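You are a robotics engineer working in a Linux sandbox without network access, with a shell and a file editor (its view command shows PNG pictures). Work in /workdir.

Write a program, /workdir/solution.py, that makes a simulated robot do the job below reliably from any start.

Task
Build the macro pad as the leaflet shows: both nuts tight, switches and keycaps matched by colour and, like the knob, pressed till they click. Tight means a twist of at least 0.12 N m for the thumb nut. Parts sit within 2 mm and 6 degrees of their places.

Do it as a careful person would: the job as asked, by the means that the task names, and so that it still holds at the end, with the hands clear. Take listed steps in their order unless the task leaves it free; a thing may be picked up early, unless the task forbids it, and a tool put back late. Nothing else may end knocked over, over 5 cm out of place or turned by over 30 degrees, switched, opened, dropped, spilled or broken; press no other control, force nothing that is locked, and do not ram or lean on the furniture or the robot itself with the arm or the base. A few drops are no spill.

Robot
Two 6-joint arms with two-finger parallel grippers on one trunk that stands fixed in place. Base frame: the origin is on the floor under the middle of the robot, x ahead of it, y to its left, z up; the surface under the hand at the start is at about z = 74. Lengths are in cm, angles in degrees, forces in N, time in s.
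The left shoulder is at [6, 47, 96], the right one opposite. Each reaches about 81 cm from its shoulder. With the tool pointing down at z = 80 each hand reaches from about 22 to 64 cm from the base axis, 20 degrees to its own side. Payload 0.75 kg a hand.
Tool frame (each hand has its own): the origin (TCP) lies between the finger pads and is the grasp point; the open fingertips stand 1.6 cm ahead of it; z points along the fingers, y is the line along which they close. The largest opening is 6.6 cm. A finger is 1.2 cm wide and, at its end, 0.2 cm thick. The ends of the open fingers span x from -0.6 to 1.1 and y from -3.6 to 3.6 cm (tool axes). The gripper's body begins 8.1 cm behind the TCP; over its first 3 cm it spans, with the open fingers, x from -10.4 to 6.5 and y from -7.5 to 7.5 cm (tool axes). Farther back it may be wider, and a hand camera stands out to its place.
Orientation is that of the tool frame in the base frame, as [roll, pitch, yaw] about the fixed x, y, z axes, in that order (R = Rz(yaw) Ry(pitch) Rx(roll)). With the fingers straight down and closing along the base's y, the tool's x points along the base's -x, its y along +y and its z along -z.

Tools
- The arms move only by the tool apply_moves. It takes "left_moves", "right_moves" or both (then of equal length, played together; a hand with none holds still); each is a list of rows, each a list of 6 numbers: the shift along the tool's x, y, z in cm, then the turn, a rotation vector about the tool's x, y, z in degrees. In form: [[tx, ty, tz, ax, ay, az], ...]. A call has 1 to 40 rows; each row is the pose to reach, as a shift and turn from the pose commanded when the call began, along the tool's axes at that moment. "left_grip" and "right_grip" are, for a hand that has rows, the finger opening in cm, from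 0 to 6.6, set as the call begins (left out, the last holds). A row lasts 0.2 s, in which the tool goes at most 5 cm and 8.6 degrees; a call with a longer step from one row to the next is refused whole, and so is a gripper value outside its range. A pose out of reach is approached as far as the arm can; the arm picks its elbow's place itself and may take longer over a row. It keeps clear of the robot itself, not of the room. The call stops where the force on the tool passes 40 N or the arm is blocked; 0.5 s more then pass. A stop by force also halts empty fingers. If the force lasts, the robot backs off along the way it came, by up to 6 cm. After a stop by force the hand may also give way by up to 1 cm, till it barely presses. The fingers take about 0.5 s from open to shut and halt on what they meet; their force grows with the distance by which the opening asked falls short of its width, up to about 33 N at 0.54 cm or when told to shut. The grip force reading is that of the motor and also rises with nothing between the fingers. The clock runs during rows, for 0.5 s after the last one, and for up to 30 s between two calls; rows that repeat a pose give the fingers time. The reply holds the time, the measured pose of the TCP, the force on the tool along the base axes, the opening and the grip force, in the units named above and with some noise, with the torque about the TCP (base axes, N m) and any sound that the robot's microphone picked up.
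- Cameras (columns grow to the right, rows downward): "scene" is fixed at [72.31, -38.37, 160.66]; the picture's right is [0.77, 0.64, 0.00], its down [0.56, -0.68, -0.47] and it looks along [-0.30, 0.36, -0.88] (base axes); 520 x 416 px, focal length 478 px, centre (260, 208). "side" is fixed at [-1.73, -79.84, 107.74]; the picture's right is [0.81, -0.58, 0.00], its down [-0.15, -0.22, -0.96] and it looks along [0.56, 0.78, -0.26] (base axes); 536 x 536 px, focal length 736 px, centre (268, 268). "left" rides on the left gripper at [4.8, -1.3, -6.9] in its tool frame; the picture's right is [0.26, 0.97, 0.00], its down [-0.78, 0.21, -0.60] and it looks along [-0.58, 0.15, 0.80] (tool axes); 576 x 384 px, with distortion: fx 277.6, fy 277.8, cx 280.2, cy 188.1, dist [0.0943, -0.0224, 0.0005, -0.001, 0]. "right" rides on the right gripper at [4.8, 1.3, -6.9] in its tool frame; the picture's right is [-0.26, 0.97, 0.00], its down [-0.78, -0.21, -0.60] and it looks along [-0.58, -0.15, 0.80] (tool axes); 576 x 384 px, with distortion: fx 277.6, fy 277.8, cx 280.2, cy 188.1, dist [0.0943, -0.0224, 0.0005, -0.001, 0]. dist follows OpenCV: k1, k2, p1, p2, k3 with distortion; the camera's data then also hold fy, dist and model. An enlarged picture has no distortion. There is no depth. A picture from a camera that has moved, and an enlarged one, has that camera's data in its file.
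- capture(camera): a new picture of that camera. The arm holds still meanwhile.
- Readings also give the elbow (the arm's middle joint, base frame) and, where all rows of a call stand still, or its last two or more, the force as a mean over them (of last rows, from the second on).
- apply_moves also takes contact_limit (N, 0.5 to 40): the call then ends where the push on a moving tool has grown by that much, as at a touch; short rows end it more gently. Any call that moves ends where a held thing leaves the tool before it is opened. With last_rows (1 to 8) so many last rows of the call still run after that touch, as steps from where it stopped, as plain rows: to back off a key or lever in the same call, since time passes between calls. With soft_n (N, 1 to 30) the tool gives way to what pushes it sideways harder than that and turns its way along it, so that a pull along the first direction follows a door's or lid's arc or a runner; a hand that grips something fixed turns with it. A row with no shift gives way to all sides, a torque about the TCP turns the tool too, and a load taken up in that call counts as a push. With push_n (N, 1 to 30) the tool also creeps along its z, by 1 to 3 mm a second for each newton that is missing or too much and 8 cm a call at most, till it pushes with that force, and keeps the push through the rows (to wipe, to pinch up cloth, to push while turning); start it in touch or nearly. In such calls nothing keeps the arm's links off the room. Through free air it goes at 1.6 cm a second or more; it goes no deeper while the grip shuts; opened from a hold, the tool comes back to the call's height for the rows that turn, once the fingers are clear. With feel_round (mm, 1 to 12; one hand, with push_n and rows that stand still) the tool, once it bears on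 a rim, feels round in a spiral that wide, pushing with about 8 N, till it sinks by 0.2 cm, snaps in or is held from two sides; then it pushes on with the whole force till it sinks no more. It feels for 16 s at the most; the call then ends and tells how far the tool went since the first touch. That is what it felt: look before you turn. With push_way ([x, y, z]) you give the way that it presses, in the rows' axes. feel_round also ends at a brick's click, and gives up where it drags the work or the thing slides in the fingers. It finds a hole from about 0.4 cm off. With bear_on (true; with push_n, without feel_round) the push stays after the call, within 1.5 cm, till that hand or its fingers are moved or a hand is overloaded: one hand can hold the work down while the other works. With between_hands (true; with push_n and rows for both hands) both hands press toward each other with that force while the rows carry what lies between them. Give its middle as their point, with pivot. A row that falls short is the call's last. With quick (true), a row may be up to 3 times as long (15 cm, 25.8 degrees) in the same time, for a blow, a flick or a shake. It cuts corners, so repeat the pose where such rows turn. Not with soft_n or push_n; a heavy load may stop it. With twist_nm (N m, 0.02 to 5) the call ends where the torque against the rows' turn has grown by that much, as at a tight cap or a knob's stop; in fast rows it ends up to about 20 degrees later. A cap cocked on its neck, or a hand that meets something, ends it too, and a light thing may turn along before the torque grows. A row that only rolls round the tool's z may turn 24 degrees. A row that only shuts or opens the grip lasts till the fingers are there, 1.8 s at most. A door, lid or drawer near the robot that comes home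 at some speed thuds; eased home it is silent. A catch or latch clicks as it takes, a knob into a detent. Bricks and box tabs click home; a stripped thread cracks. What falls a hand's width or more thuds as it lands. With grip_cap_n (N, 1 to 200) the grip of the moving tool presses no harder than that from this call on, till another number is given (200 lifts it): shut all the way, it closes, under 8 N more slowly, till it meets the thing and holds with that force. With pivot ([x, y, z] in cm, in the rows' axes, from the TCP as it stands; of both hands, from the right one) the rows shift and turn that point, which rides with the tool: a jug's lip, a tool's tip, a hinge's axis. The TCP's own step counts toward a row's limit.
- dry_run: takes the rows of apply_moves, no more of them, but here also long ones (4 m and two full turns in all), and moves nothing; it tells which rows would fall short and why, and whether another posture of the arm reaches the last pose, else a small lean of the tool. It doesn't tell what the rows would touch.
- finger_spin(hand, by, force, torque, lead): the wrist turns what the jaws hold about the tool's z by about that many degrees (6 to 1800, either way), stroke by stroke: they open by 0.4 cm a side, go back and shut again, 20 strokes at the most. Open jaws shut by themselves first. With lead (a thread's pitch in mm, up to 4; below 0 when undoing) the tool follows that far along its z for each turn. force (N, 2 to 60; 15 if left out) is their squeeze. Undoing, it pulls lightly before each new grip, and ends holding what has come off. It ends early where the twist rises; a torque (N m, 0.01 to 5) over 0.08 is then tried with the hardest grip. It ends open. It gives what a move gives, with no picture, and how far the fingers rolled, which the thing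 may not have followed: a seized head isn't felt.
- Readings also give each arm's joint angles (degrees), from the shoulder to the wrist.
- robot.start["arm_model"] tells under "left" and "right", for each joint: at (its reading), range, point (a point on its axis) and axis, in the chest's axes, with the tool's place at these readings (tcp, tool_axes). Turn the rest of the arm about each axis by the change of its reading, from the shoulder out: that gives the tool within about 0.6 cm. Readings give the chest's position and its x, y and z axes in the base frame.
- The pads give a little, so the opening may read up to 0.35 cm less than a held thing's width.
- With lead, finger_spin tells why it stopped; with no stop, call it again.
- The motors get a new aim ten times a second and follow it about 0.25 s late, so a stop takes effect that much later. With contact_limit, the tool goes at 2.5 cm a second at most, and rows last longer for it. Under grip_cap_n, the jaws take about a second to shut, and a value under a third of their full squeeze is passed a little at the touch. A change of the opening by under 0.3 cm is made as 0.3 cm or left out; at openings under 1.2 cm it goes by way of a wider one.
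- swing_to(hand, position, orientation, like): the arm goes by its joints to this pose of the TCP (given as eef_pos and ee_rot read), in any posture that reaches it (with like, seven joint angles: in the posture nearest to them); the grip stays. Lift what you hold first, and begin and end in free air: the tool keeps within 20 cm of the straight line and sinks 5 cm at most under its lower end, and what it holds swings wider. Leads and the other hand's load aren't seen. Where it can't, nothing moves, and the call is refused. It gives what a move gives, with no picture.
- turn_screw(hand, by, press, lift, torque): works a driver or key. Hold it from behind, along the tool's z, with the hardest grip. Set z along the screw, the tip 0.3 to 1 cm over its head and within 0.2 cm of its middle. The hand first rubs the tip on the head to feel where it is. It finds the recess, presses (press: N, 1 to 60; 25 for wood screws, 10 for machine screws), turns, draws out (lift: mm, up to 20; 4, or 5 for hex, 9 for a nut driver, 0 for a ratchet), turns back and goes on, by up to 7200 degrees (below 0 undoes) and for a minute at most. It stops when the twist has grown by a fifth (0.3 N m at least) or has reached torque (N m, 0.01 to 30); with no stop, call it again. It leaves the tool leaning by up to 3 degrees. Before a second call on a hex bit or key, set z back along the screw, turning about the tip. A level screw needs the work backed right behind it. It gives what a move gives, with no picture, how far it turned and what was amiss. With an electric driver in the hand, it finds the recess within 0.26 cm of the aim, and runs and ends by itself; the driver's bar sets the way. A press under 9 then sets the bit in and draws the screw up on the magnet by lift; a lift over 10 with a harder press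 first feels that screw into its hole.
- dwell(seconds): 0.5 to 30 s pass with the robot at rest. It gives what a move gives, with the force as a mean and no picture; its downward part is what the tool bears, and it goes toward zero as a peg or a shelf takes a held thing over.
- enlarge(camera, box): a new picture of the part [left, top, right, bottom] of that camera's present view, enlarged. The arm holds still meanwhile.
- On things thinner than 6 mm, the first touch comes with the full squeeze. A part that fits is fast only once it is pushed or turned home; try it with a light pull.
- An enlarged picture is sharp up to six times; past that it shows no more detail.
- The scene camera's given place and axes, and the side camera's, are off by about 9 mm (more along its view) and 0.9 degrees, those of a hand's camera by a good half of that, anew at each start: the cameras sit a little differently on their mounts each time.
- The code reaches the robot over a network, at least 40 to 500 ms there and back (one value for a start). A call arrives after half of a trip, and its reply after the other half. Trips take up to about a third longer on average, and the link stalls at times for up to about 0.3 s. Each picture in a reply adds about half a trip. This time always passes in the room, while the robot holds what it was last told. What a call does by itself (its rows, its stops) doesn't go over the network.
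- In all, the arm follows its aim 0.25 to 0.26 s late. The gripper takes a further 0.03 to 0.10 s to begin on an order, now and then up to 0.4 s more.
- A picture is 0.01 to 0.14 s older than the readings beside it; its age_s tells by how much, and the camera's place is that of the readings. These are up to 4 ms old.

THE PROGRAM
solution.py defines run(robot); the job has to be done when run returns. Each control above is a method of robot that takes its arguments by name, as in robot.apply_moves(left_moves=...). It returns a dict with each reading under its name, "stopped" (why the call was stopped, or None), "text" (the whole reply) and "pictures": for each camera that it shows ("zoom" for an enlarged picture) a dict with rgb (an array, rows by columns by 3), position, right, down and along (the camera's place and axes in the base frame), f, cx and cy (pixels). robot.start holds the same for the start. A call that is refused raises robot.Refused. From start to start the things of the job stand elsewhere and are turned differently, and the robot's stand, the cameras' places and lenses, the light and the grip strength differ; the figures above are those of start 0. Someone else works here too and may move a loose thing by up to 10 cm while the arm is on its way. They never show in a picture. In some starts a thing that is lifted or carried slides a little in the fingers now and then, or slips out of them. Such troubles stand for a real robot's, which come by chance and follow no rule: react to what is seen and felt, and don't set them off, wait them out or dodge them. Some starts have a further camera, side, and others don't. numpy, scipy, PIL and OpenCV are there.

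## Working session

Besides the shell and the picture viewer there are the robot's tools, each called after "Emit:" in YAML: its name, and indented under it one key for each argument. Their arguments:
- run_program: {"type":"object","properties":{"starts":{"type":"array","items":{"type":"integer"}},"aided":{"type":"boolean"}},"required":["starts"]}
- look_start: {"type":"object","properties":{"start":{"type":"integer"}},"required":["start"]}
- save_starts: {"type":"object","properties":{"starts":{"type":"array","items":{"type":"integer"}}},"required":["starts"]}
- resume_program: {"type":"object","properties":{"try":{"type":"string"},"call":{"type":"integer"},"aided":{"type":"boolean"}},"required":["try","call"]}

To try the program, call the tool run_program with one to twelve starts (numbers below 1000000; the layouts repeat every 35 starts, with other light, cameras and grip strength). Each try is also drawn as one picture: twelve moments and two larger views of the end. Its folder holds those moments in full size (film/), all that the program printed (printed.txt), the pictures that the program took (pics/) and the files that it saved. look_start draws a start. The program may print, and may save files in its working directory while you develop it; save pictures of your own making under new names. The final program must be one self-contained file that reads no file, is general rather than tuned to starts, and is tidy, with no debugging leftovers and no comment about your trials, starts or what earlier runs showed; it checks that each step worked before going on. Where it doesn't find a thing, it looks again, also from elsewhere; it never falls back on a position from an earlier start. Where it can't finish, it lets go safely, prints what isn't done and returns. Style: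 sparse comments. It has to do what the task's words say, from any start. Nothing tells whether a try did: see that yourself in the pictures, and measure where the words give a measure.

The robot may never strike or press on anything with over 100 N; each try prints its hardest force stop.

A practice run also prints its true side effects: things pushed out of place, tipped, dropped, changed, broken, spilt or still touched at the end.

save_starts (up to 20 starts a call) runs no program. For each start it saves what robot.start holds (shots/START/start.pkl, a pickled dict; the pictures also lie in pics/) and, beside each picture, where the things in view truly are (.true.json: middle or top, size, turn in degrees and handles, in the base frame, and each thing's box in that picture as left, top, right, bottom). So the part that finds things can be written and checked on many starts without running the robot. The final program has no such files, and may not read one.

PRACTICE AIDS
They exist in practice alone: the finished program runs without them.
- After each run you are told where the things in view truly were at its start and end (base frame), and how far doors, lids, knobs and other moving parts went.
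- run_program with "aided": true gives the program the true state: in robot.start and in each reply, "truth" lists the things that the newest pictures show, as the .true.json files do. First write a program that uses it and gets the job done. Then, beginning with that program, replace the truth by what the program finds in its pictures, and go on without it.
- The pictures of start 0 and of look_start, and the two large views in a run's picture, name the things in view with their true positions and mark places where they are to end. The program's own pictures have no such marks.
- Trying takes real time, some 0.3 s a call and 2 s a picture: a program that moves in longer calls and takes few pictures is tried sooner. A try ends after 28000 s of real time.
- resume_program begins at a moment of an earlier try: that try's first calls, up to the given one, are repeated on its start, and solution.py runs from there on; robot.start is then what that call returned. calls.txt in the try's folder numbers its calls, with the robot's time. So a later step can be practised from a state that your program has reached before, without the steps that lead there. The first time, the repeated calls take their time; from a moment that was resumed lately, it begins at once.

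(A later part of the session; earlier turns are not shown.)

```bash
cd /workdir && ls && wc -l src/*.py
```

```text
dev
pics
runs
shots
solution.py
src
start0
tools
view
    88 src/a_math.py
   182 src/b_shapes.py
   177 src/c_fit.py
   232 src/d_arm.py
   148 src/e_world.py
   124 src/f_move.py
   387 src/g_find.py
   331 src/h_handle.py
   120 src/i_tow.py
   254 src/j_build.py
  2043 total
```

```bash
cd /workdir && sed -n 1,400p src/h_handle.py
```

```text
# ---------------------------------------------------------------- taking and putting down

# Height of the fingertips over a part's foot, and the opening that the jaws read on it.
HOLDS = {'switch': (0.1, 1.46), 'cap': (0.08, 1.73), 'nut': (0.1, 1.67), 'knob': (0.12, 1.8),
         'board': (0.03, 5.13), 'plate': (-0.45, 5.74)}
SWITCH_FITTING_HOLD = 0.33
LEANS = (-30, 47)
SPOTS = planar(np.mgrid[23:50:1.0, -16:45:1.0].reshape(2, -1).T)
REACH = 55.0


def tips(point, yaw=0.0, lean=0.0):
    return downward(point, yaw, lean) @ frame((-PAD_X, 0, -TIP_Z))


def standoff(thing):
    return 7.0 if thing.kind in LARGE else 4.5


def bottom(thing, grasp):
    """The points of a held part and of the fingertips, in the part's frame."""
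    return np.r_[thing.shape.points, apply(inv(grasp), finger_points(HOLDS[thing.kind][1]))]


def landing(thing, grasp):
    """A held part's pose on the table at z = 0: as near to upright as the hand can lean."""
    lean = np.degrees(np.arctan2(grasp[2, 0], -grasp[2, 2]))
    left = wrap(lean - np.clip(wrap(lean - 8) + 8, *LEANS))
    if abs(left) < 1:
        return np.eye(4)
    pose = frame(R=turn(grasp[1, :3] * left)) @ frame(-MIDDLE)
    return lifted(pose, -apply(pose, bottom(thing, grasp))[:, 2].min())


class Way:
    """How to take a thing: the tool's pose in the thing's frame, and where to put it if it cannot be fitted so."""

    def __init__(self, arm, thing, angle, lean=0, skew=0, shift=0, spare=0):
        self.arm, self.angle, self.lean, self.goal = arm, angle, lean, None
        self.plain = not (skew or shift or spare or thing.tipped) and arm.hand == 'left' and abs(lean) <= 15 * (thing.kind == 'board')
        self.low, self.width = HOLDS[thing.kind]
        self.low = SWITCH_FITTING_HOLD if self.plain and thing.kind == 'switch' else max(self.low, min(TABLE - thing.place[2], 0))
        self.opening = min(self.width + 1.4 + abs(skew) / 40, 6.6)
        self.cost = abs(skew) / 6 + abs(shift) / 2 + 2 * spare
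        square_on, turned = tips(MIDDLE + (shift, 0, 0), 0, lean), flat(0, 0, 0, angle + skew)
        over_ground = (lifted(thing.pose, -thing.heights.min()) if thing.tipped else np.eye(4)) @ turned @ square_on
        drop = apply(over_ground, finger_points(self.opening))[:, 2].min() - self.low - spare
        square_on = square_on @ frame(UP * min(drop / max(-over_ground[2, 2], 0.3), 0.5 if thing.tipped else 9))
        self.local = turned @ square_on
        self.grasp = inv(square_on) @ flat(0, 0, 0, -angle * (thing.kind in LARGE))
        self.slant = tilt_of(over_ground @ DOWN)


class Handler(Finder):
    def approachable(self, arm, pose, distance=4.5):
        return all(self.usable(arm, p) for p in (pose, self.backed(pose, distance), lifted(pose, 4)))

    def options(self, thing):
        """Angle of the jaws about the part's axis, lean about their line, skew to its sides, shift and extra height."""
        if thing.kind in LARGE:
            return itertools.product((0, 180), (0, 14, -14, 28, -28), (0,), (0, 2, -2, 3.8, -3.8)[:5 if thing.kind == 'board' else 3])
        angles = np.arange(0, 360, 90 if thing.kind not in ROUND else 30 if thing.spread is PROPPED else 15)
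        spares = (0, 0.25, 0.5, 0.75) if thing.heights.min() > TABLE + 0.3 else (0,)
        if not thing.tipped:
            return itertools.product(angles, (0, 15, 30, 45), (0,) if thing.kind in ROUND else (0, -12, 12, -24, 24), (0,), spares)
        if thing.kind in ROUND and tilt_of(thing.pose) < 170:
            angles = np.degrees(np.arctan2(thing.pose[2, 1], thing.pose[2, 0])) + np.array([0, 180])
        slopes = np.abs([(thing.pose @ flat(0, 0, 0, angle))[2, 1] for angle in angles])
        return itertools.product(angles[slopes < slopes.min() + 0.3], range(-180, 180, 6), (0,), (0,), spares)

    def open_ways(self, thing):
        ways = (Way(arm, thing, *option) for arm in self.arms if arm.reach(thing.spot) < 76 for option in self.options(thing))
        return [way for way in ways if way.slant < 55 and self.approachable(way.arm, thing.pose @ way.local, standoff(thing))]

    def gap_ways(self, thing):
        """Ways between the leaflet's boards, if need be with the open jaws set off to one side of the part."""
        arm, ways = min(self.arms, key=lambda arm: arm.reach(thing.spot)), []
        view = self.view_from_above(arm, np.array([self.leaflet + 2, thing.place[1], TABLE]), 34, head_on=True, width=40)
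        if view is None:
            return ways
        self.confirm(arm, thing)
        clearance, options = self.gap_clearance(view, thing.place), self.options(thing)
        if not thing.tipped:
            angles = np.arange(-24, 25, 3) - yaw_of(thing.pose)
            skews = wrap(angles, 90) * (thing.kind not in ROUND)
            options = [(a - skew, lean, skew) for a, skew in zip(angles, skews) if abs(skew) < 25 for lean in (45, 52, 56, 60)]
        for option, aside in itertools.product(options, np.linspace(-1.6, 1.6, 9)):
            way = Way(arm, thing, *option)
            pose = lifted(thing.pose @ way.local @ frame((0, aside, 0)), 0.3)
            way.local, way.opening = inv(thing.pose) @ pose, min(way.opening - 0.3 + 2 * abs(aside), 6.6)
            points = apply(pose, hand_points(way.opening))
            room, stops = clearance(points), (pose, self.backed(pose, 4.5), lifted(pose, 3))
            if room > -0.9 and points[:, 2].min() > TABLE + 0.25 and all(
                    q is not None and q[2] > 30 and q[4] > 13 and self.outside(arm, stop) is not None
                    for stop, q in zip(stops, map(arm.solve, stops))):
                way.cost += 4 * max(1.4 - room, 0) ** 2 + abs(aside) / 2
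                ways.append(way)
        return ways

    def ways(self, thing):
        """All ways to take a thing, the best first."""
        ways = self.open_ways(thing)
        if not ways and thing.kind not in LARGE and thing.place[0] > self.leaflet - 2:
            ways = self.gap_ways(thing)
        for way in ways:
            arm, pose = way.arm, thing.pose @ way.local
            room = min(self.room(self.backed(pose, d), way.opening, thing) for d in (0, 1.5))
            if room < 0.3 and thing.kind not in LARGE:
                way.opening -= 0.6
                room = min(self.room(self.backed(pose, d), way.opening, thing) for d in (0, 1.5)) - 0.15
            failed = sum(who is arm and norm(turn_of(inv(before) @ pose)) < 13 for who, before in thing.failures)
            way.cost += (way.slant / (50 if thing.tipped else 14) + tilt_of(landing(thing, way.grasp)) / 8 + 6 * failed
                         + abs(arm.solve(pose)[5]) / 90 + max(0.8 - room, 0) + 30 * max(0.15 - room, 0))
        return sorted(ways, key=lambda way: way.cost)

    def placings(self, kind, grasp, seat):
        """Poses on the pad at which the builder can set a part that it holds so, the best first."""
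        turns = range(0, 360, 360 if kind in LARGE else 30 if kind in ROUND else 90)
        options = []
        for angle in turns:
            home = seat @ flat(0, 0, 0, angle)
            pose = self.pad.pose @ home @ inv(grasp)
            if self.approachable(self.builder, pose):
                crosswise = abs(pose[:3, 1] @ self.pad.pose[:3, 1])
                options.append((abs(self.builder.solve(pose)[5]) / 180 - 3 * crosswise * (kind != 'nut'), home))
        return [home for _, home in sorted(options, key=lambda option: option[0])]

    def direct(self, thing, way, seat):
        return way.plain and bool(self.placings(thing.kind, way.grasp, seat))

    def free_pose(self, arm, thing, grasp, seat=None, shunned=()):
        """A clear place on the table where this arm can put a thing and the builder can take it."""
        others = [t for t in self.things() + [self.tray, *shunned] if t is not thing]
        others += [Thing('knob', flat(spot.real, spot.imag)) for spot in self.hints]
        lying = landing(thing, grasp)
        tool, wanted = lying @ inv(grasp), 2.5 + np.ptp(thing.half) + 2 * (tilt_of(lying) > 1)
        room = np.min([t.margin(SPOTS) for t in others], 0) - thing.half.min()
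        cost = (0.1 * np.abs(SPOTS - thing.spot) + 2 * np.maximum(wanted - room, 0) + 0.3 * np.maximum(28 - SPOTS.real, 0)
                + 0.5 * np.maximum(self.builder.reach(SPOTS) - REACH + 4, 0))
        good = np.flatnonzero((room > 1.5) & (self.builder.reach(SPOTS) < REACH) & (SPOTS.real < self.leaflet - 9)
                              & (arm.reach(SPOTS) < 57 + 20 * norm(tool[:2, 2])))
        trial, heading = copy.copy(thing), yaw_of(tool @ DOWN)
        for k in good[np.argsort(cost[good])][:200]:
            point = (SPOTS[k].real, SPOTS[k].imag, TABLE)
            for angle in (0, -30, 30, -60, 60, -90, 90, -120, 120):
                trial.pose = flat(*point, arm.bearing(point) + angle - heading)
                if any(t.margin(trial.rim()).min() < 1.2 or trial.margin(t.spot) < 2.2 for t in others):
                    continue
                if self.approachable(arm, trial.pose @ tool) and self.room(trial.pose @ tool, 6.6, thing) > 0.4 and (
                        seat is None or any(self.direct(trial, way, seat) and self.approachable(self.builder, trial.pose @ way.local)
                                            for way in (Way(self.builder, trial, angle) for angle in (0, 180)))):
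                    return trial.pose
        return None

    def choose(self, thing, seat=None, shunned=()):
        """The best way to fit a part straight away, or else to bring it to a better place."""
        ways = self.ways(thing)
        for way in ways:
            if seat is not None and way.cost < ways[0].cost + 5 and self.direct(thing, way, seat):
                return way
        tried = set()
        for way in ways:
            if (way.arm, way.lean) not in tried:
                tried.add((way.arm, way.lean))
                way.goal = self.free_pose(way.arm, thing, way.grasp, seat, shunned)
                if way.goal is not None:
                    return way
        raise Trouble(f'no way to take the {thing}')

    def follow_hints(self):
        """Look round the places where a part went missing or may have been covered."""
        views = self.survey([(spot.real + dx, spot.imag) for spot in self.hints for dx in (-5.5, 5.5)])
        self.hints = []
        self.scan(views)
        return views

    def locate(self, kind, colour=None):
        """A loose part of this kind and colour, searched for if none is known."""
        def known():
            return max((t for t in self.loose if (t.kind, t.colour) == (kind, colour)), key=lambda t: t.score, default=None)

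        if kind in LARGE and not known():
            self.loose.append(self.find_large(kind, self.survey(SURVEYS[0])))
        for everywhere in (False, True):
            if not known() and everywhere:
                self.searches += 1
                views = self.survey(SURVEYS[self.searches % 2], (0, 25, -25, 40, -40)[self.searches % 5])
                self.scan(views)
            elif not known():
                views = self.follow_hints()
            if not known():
                self.hunt(kind, colour, views)
        if not known():
            raise Trouble(f'the {kind} is not to be found')
        return known()

    def forget(self, thing):
        self.loose = [t for t in self.loose if t is not thing]
        self.hints.append(thing.spot)

    def confirm_large(self, arm, thing):
        view = View(arm, thing.place, 20)
        found = self.sight(view, thing, 1.5, (-5, 0, 5))
        if found:
            self.world.move(thing, view.camera() @ found.pose)
            self.world.update(view, thing, found)
        elif not self.seek(thing, 10):
            self.loose.remove(thing)
        return found is not None

    def confirm_small(self, arm, thing):
        view, colour = View(arm, thing.middle, 8), thing.colour
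        kind, found = identify(view, thing.middle * (1, 1, 0) + TABLE * UP, 1.5)
        anyhow = self.stray(view, thing.kind, colour, thing.middle, 1.5)
        pose = self.rested(view, thing.kind, anyhow)
        lead = 0.04 if tilt_of(pose) < 30 and pose[2, 3] < TABLE + 0.5 else -0.03
        if (tilt_of(pose) > 8 or pose[2, 3] > TABLE + 0.5) and anyhow.score > max(found.score + lead, 0.48):
            spin = yaw_of(inv(pose) @ thing.pose)
            thing.spread = PROPPED
            self.world.move(thing, pose @ flat(0, 0, 0, spin if thing.kind in ROUND else 90 * round(spin / 90)))
            return True
        seen, found = self.enter(view, kind, found) if found.score > (0.43 if kind == thing.kind else 0.55) else (None, None)
        if seen is not thing:
            self.forget(thing)
            return False
        self.world.move(thing, view.camera() @ found.pose)
        self.world.update(view, thing, found)
        return thing.colour == colour

    def confirm(self, arm, thing):
        """Look closely at a part below the hand; False if it is not as it was thought to be."""
        before = thing.pose
        there = (self.confirm_large if thing.kind in LARGE else self.confirm_small)(arm, thing)
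        shift = gap(before, thing.pose)
        return there and norm(shift[:3]) < 1.2 and norm(shift[3:]) < 12

    def close_in(self, arm, pose, narrow=False, slack=0.25, overshoot=1.0):
        """Bring the open fingers down to a grasp."""
        over = lifted(pose, 0.65 + slack if narrow else 0.4)
        check(arm.follow(arm.line(arm.tool(), self.backed(over, 1.5)) + arm.line(self.backed(over, 1.5), over, 0.5)))
        for again in range(3):
            if again:
                check(arm.slide(over))
            arm.settle(over, side=0.12 if narrow else 0.25, height=0.35)
            height = arm.sink(pose)
            if height > -overshoot:
                break
        if height > slack:
            raise Trouble('the fingers do not get down beside the part')

    def take(self, thing, way):
        arm = way.arm
        thing.failures.append((arm, thing.pose @ way.local))
        self.travel(arm, self.backed(thing.pose @ way.local, standoff(thing)), way.opening)
        # A grazing look tells the distance worse than the one from above did.
        if (way.slant < 50 or thing.tipped) and not self.confirm(arm, thing):
            thing.failures.pop()
            return False
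        pose = thing.pose @ way.local
        slack = 0.25 - min(way.low, 0.1) + 0.25 * thing.tipped + 0.1 * min(len(thing.failures), 3)
        self.close_in(arm, pose, thing.kind in LARGE or self.overreach(pose) > 0, slack,
                      0.07 if thing.kind == 'switch' and way.goal is None else 1.0)
        arm.stay(0, 3)
        thing.grasp = way.grasp.copy()
        thing.grasp[::2, 3] = apply(inv(arm.tool()), thing.place)[::2]
        if abs(arm.reading('width') - way.width) > 0.22:
            if arm.reading('width') < 0.6:
                self.forget(thing)
            arm.stay(way.opening, 2)
            arm.slide(self.backed(pose, 3))
            return False
        self.loose.remove(thing)
        self.held, self.holder, thing.failures = thing, arm, []
        check(arm.slide(lifted(arm.tool(), 3)))
        return True

    def gauge(self):
        """Measure how the held part lies in the fingers; False if that cannot be made out."""
        arm, thing = self.holder, self.held
        view = View(arm, apply(arm.tool() @ thing.grasp, MIDDLE), 22 if thing.kind in LARGE else 5)
        pose = inv(arm.mount()) @ thing.grasp
        found = fit(view, thing.shape, pose, (0.2, 0.03, 0.06, 1, 5, 2), 0.25)
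        large = thing.kind in LARGE
        if found.score < 0.6 + 0.2 * large or norm(gap(pose, found.pose)[:3]) > 0.2:
            shifts = itertools.product((0, -0.5, 0.5), (0, -0.5)) if large else [(0, 0)]
            poses = [pose @ step((x, 0, z, 0, angle, 0)) for x, z in shifts for angle in (0, -8, 8, -16, 16)]
            other = search(view, thing.shape, poses, 1.0, (0.5, 0.05, 0.5, 1, 8, 2), 0.05, 3 + 3 * large)[0]
            found = max(found, other, key=lambda f: f.score)
        if found.score > 0.42:
            thing.grasp = arm.mount() @ found.pose
        return found.score > 0.42

    def let_go(self, play=0.8):
        arm, thing = self.holder, self.held
        if not arm.clicked:
            arm.play([arm.joints()])
        arm.stay(arm.reading('width') + play + 0.15, 2)
        if arm.clicked:
            arm.play([arm.joints()])
        self.world.move(thing, arm.tool() @ thing.grasp)
        self.held = None
        check(arm.slide(self.backed(arm.tool(), 3.5), pace=1.0))

    def put_down(self, goal):
        arm, thing = self.holder, self.held
        lying = landing(thing, thing.grasp)
        self.travel(arm, lifted(goal @ lying @ inv(thing.grasp), 3))
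        self.gauge()
        pose = goal @ lying @ inv(thing.grasp)
        pose = lifted(pose, TABLE - apply(goal @ lying, bottom(thing, thing.grasp))[:, 2].min())
        check(arm.slide(lifted(pose, 0.45), pace=1.0))
        if arm.sink(lifted(pose, -0.15)) > 0.55 and planar(goal[:3, 3]) not in self.hints:
            self.hints.append(planar(goal[:3, 3]))
            raise Trouble(f'something lies where the {thing} was to go')
        self.loose.append(thing)
        if thing.kind not in LARGE:
            thing.rest, thing.spread = goal, RESTING if tilt_of(lying) < 45 else PROPPED
        self.let_go(1.2)

    def fetch(self, kind, colour, seat):
        """Get a part into the builder's hand so that it can be set on its seat."""
        for _ in range(14):
            thing = self.locate(kind, colour)
            way = self.choose(thing, seat)
            if self.take(thing, way):
                if way.goal is None:
                    return thing
                self.put_down(way.goal)
        raise Trouble(f'the {kind} cannot be got hold of')
```

```bash
cd /workdir && cat src/j_build.py
```

```text
# ---------------------------------------------------------------- building the pad

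ORDER = ('yellow', 'orange', 'red', 'pink', 'purple', 'blue', 'green')
# Height of a part's foot when home; above that: where it first meets the pad, counts as entered, and comes to rest.
FITS = {'board': (FLOOR, 0.6, 0.3, 0.0), 'plate': (RIM, 1.5, 0.45, 0.0), 'nut': (DECK, 1.0, 0.7, 0.5),
        'switch': (RIM, 0.5, 0.27, 0.15), 'cap': (RIM + 1.15, 0.35, 0.235, 0.12), 'knob': (FLOOR + 1.2, 1.37, 0.6, 0.12)}
TOPS = {'switch': 1.15, 'cap': 1.15, 'knob': 1.66}
STROKE, TIGHT = (140, -115), 0.175
PROBES = np.r_[0, 0, 0.08 * HEADINGS[[0, 8, 4, 12]], 0.15 * HEADINGS[[2, 10, 6, 14]]]


class Job(Tower):
    def offer(self, seat):
        """Enter the held part into its seat."""
        arm, thing = self.builder, self.held
        _, entry, entered, rest = FITS[thing.kind]
        home = self.placings(thing.kind, thing.grasp, seat)[0]
        for attempt, probe in enumerate(PROBES):
            if attempt % 4 == 0:
                above = lifted(self.pad.pose @ home @ inv(thing.grasp), entry + 3)
                asides = [(x, y, 0) for y in (7.5, -8.5) for x in (0, 3, -3)] * (thing.kind in LARGE)
                self.travel(arm, next((above @ frame(p) for p in asides if self.usable(arm, above @ frame(p))), above))
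                if not self.gauge():
                    raise Trouble(f'the {thing} lies askew in the fingers')
                if not self.sight_pad(View(arm, apply(self.pad.pose, home[:3, 3]), 24 if thing.kind in LARGE else 12)):
                    raise Trouble('the pad is not where it was')
                if thing.kind in LARGE:
                    check(arm.slide(above))
            pose, point = frame((probe.real, probe.imag, 0)) @ self.pad.pose @ home @ inv(thing.grasp), thing.grasp[:3, 3]
            check(arm.slide(lifted(pose, entry + 0.35), pace=1.0))
            arm.settle(lifted(pose, entry + 0.3), point, 0.08)
            # The fingertips meet the plate before a switch is fully in.
            hold = apply(inv(thing.grasp), (PAD_X, 0, TIP_Z))[2]
            enough = np.clip(entry + 0.08 - hold, entered, 0.35) if thing.kind == 'switch' else entered
            if arm.sink(lifted(pose, rest - 0.15), point) + rest - 0.15 < enough:
                return
        raise Trouble(f'the {thing} does not enter its place')

    def hover(self, seat, height):
        """Stand the empty hand over a seat, its fingers closing across the rows of keys."""
        grasp = inv(tips(height * UP))
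        pose = self.pad.pose @ self.placings('cap', grasp, seat)[0] @ inv(grasp)
        self.travel(self.builder, lifted(pose, 3.5), 3.0)
        return inv(self.pad.pose) @ pose

    def judge(self, view, base, kind, seat, heights):
        spread = (0.2, 0.2, 0.3, 5, 5, 3) if kind in LARGE else (0.03, 0.03, 0.5, 2, 2, 2)
        found = max((fit(view, SHAPES[kind], base @ lifted(seat, h), spread, 0.15, [(self.pad.shape, base)], spacing=3)
                     for h in heights), key=lambda f: f.score)
        return found.score, gap(base @ seat, found.pose)

    def inspect(self, kind, seat, heights=(0.0,)):
        """How high a part stands over its seat, seen in one picture with the pad; None if it is not there."""
        view = View(self.builder, apply(self.pad.pose, seat[:3, 3] + 0.5 * UP), 22 if kind in LARGE else 11)
        pad = self.sight_pad(view, blockers=[(SHAPES[kind], view.local(self.pad.pose @ lifted(seat, heights[-1] / 2)))])
        if pad is None:
            raise Trouble('the pad is not where it was')
        score, off = self.judge(view, pad.pose, kind, seat, heights)
        if kind == 'switch':
            score = (score + self.judge(view, pad.pose, 'stem', seat @ step(off), (0,))[0]) / 2
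        elif kind == 'cap':
            score = (score + 0.9 - self.judge(view, pad.pose, 'stem', lifted(seat, -TOPS['switch']), (0,))[0]) / 2
        square_in = norm(off[:2]) < 0.16 and off[2] > -0.25 and norm(off[3:5]) < (2.5 if kind in LARGE else 6)
        return off[2] if square_in and score > (0.42 if kind in ROUND else 0.52) else None

    def mount(self, kind, seat):
        self.pad.shape = self.pad.shape.joined(SHAPES[kind], seat, kind != 'plate')
        self.world.move(self.pad, self.pad.pose)
        self.filled += [seat] * (kind not in LARGE)

    def begin(self, again, seat, height):
        """Have the pad within reach; after a trouble, look for it first and stand the hand over the seat."""
        if again:
            self.check_pad()
        self.bring_pad()
        if again:
            self.hover(seat, height)

    def lay(self, again, kind):
        arm, seat = self.builder, frame(FITS[kind][0] * UP)
        self.begin(again, seat, 4)
        height = self.inspect(kind, seat) if again else None
        if height is None or height > 0.3:
            thing = self.fetch(kind, None, seat)
            self.hints.append(thing.spot)
            self.offer(seat)
            self.let_go(0.7)
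            self.loose.append(thing)
            check(arm.slide(lifted(arm.tool(), 4)))
            height = self.inspect(kind, seat)
            if height is None or height > 0.3:
                raise Trouble(f'the {kind} does not lie flat in its place')
        self.loose = [t for t in self.loose if t.kind != kind]
        self.mount(kind, seat)
        self.stage += 1

    def stroke(self, seat, height):
        """Grip the nut and turn it clockwise for one stroke; whether it is tight."""
        arm, centre = self.builder, apply(self.pad.pose, seat[:3, 3] + (max(height, 0) + 0.35) * UP)

        def at(angle, above=0.0):
            return tips(centre + above * UP, arm.bearing(centre) + angle)

        def angle_now():
            return wrap(yaw_of(arm.tool() @ DOWN) - arm.bearing(centre))

        if arm.tool()[2, 3] > at(0, 1.5)[2, 3]:
            self.travel(arm, at(STROKE[0], 2), 2.8)
            check(arm.slide(at(STROKE[0], 0.3), pace=0.6))
        else:
            way_back = STROKE[0] - angle_now()
            check(arm.follow([arm.solve(at(STROKE[0] - way_back * (1 - s), 0.2)) for s in easing(way_back / 18)], quick=True))
        arm.settle(at(STROKE[0], 0.2), side=0.13, height=0.3)
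        arm.sink(at(STROKE[0]), near=0.15)
        arm.stay(0, 2)
        if abs(arm.reading('width') - HOLDS['nut'][1]) > 0.22:
            raise Trouble('the nut is not between the fingers')
        guard = {'twist_nm': 0.12} if height < 0.22 else {}
        reply = arm.play([arm.solve(at(a)) for a in np.linspace(*STROKE, 34)[1:]], loaded=True, **guard)
        twists = [0.0, 0.0]
        if arm.reading('width') > 1 and (reply['stopped'] or height < 0.1 and arm.reading('ft_torque')[2] > 0.11):
            for angle in np.arange(angle_now(), -163, -5)[1:9]:
                check(arm.play([arm.solve(at(angle))], hold=2, loaded=True))
                twists.append(arm.reading('ft_torque')[2])
                if sorted(twists)[-2] > TIGHT + 0.04:
                    break
        arm.stay(2.8, 2)
        return np.mean(sorted(twists)[-2:]) > TIGHT

    def screw(self, again, end):
        arm, seat, heights = self.builder, frame((*STUDS[end], DECK)), (0, 0.25, 0.5, 0.75)
        self.begin(again, seat, 1)
        if not again or self.inspect('nut', seat, heights) is None:
            self.fetch('nut', None, seat)
            self.offer(seat)
            self.let_go(1.0)
        tight = False
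        for _ in range(8):
            height = self.inspect('nut', seat, heights)
            if height is None:
                self.hints.append(planar(apply(self.pad.pose, seat[:3, 3])))
                raise Trouble('the nut is not on its stud')
            if tight and height < 0.14:
                self.nuts[end] = True
                return self.mount('nut', seat)
            tight = any(self.stroke(seat, height - 0.057 * k) for k in range(3))
            check(arm.slide(lifted(arm.tool(), 3.5)))
        raise Trouble('the nut does not run down')

    def bear(self, limit):
        """Bear down harder and harder till it clicks."""
        arm, top = self.builder, self.builder.tool()[2, 3]
        for _ in range(10):
            if arm.clicked or arm.reading('wrist_force')[2] > limit or top - arm.tool()[2, 3] > 0.6 or arm.lean(5)['stopped']:
                break

    def press(self, pose):
        """Press a part home with the fingertips on its top."""
        arm = self.builder
        check(arm.slide(lifted(pose, 0.8), pace=1.0, grip=0.65))
        arm.settle(lifted(pose, 0.7), side=0.08)
        arm.sink(lifted(pose, -0.3))
        self.bear(32)
        arm.play([arm.joints()])
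        check(arm.slide(lifted(pose, 1.5), pace=1.0))

    def click(self, again, kind, colour, place):
        arm, seat, heights = self.builder, frame((*place, FITS[kind][0])), (0, 0.2, 0.4)
        self.begin(again, seat, TOPS[kind])
        if not again or self.inspect(kind, seat, heights) is None:
            self.fetch(kind, colour, seat)
            arm.clicked = False
            self.offer(seat)
            if kind != 'switch':
                self.bear(15)
            self.let_go()
        for presses in range(4):
            on_top = self.hover(seat, TOPS[kind])
            height = self.inspect(kind, seat, heights)
            if height is None:
                self.hints.append(planar(apply(self.pad.pose, seat[:3, 3])))
                raise Trouble(f'the {kind} is not in its place')
            if height < (0.38 if kind == 'cap' else 0.2) and (arm.clicked or presses > 1):
                return self.mount(kind, seat)
            self.press(lifted(self.pad.pose @ on_top, height))
        raise Trouble(f'the {kind} does not click home')

    def recover(self):
        """Empty the hands and raise them."""
        thing, arm = self.held, self.holder
        if thing is not None and arm.reading('width') < 0.6:
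            self.held = None
            self.world.move(thing, arm.tool() @ thing.grasp)
            self.loose += [thing] * (thing.kind in LARGE)
            self.hints.append(thing.spot)
        for arm in self.arms:
            if not arm.parked:
                arm.play([arm.joints()])
                if self.held is None and arm.reading('width') < 2.5:
                    arm.stay(2.6, 2)
                arm.slide(lifted(arm.tool(), np.clip(TABLE + 9 - arm.tool()[2, 3], 0.5, 4)), pace=1.0)
        if self.held is not None:
            goal = self.free_pose(self.holder, thing, thing.grasp)
            if goal is None:
                raise Trouble(f'there is no room to put the {thing} down')
            self.put_down(goal)

    def steps(self):
        yield 'finding the parts', self.find_all
        yield 'the board', self.lay, 'board'
        yield 'the plate', self.lay, 'plate'
        for end in (0, 1):
            yield f'nut {end + 1}', self.screw, end
        for kind in ('switch', 'cap'):
            for colour in ORDER:
                yield f'the {colour} {kind}', self.click, kind, colour, SEATS[colour]
        yield 'the knob', self.click, 'knob', None, ENCODER

    def persist(self, name, action, *arguments):
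        self.builder.clicked = False
        for attempt in range(8):
            try:
                if attempt:
                    self.recover()
                action(attempt > 0, *arguments)
                return True
            except Exception as trouble:
                print(f'{name}: {str(trouble).splitlines()[0][:90]}')
        return False

    def withdraw(self):
        """Let go of everything and take the hands away."""
        for action in (self.recover, self.release, *(functools.partial(self.park, arm) for arm in self.arms)):
            try:
                action()
            except Exception as trouble:
                print(f'withdrawing: {trouble}')

    def release(self):
        if self.held is not None:
            arm = self.holder
            arm.sink(lifted(arm.tool(), -3))
            self.let_go()


def run(robot):
    job = Job(robot)
    steps = list(job.steps())
    while steps and job.persist(*steps[0]):
        steps.pop(0)
    job.withdraw()
    print('Not done: ' + ', '.join(step[0] for step in steps) if steps else 'The macro pad is built.')
```

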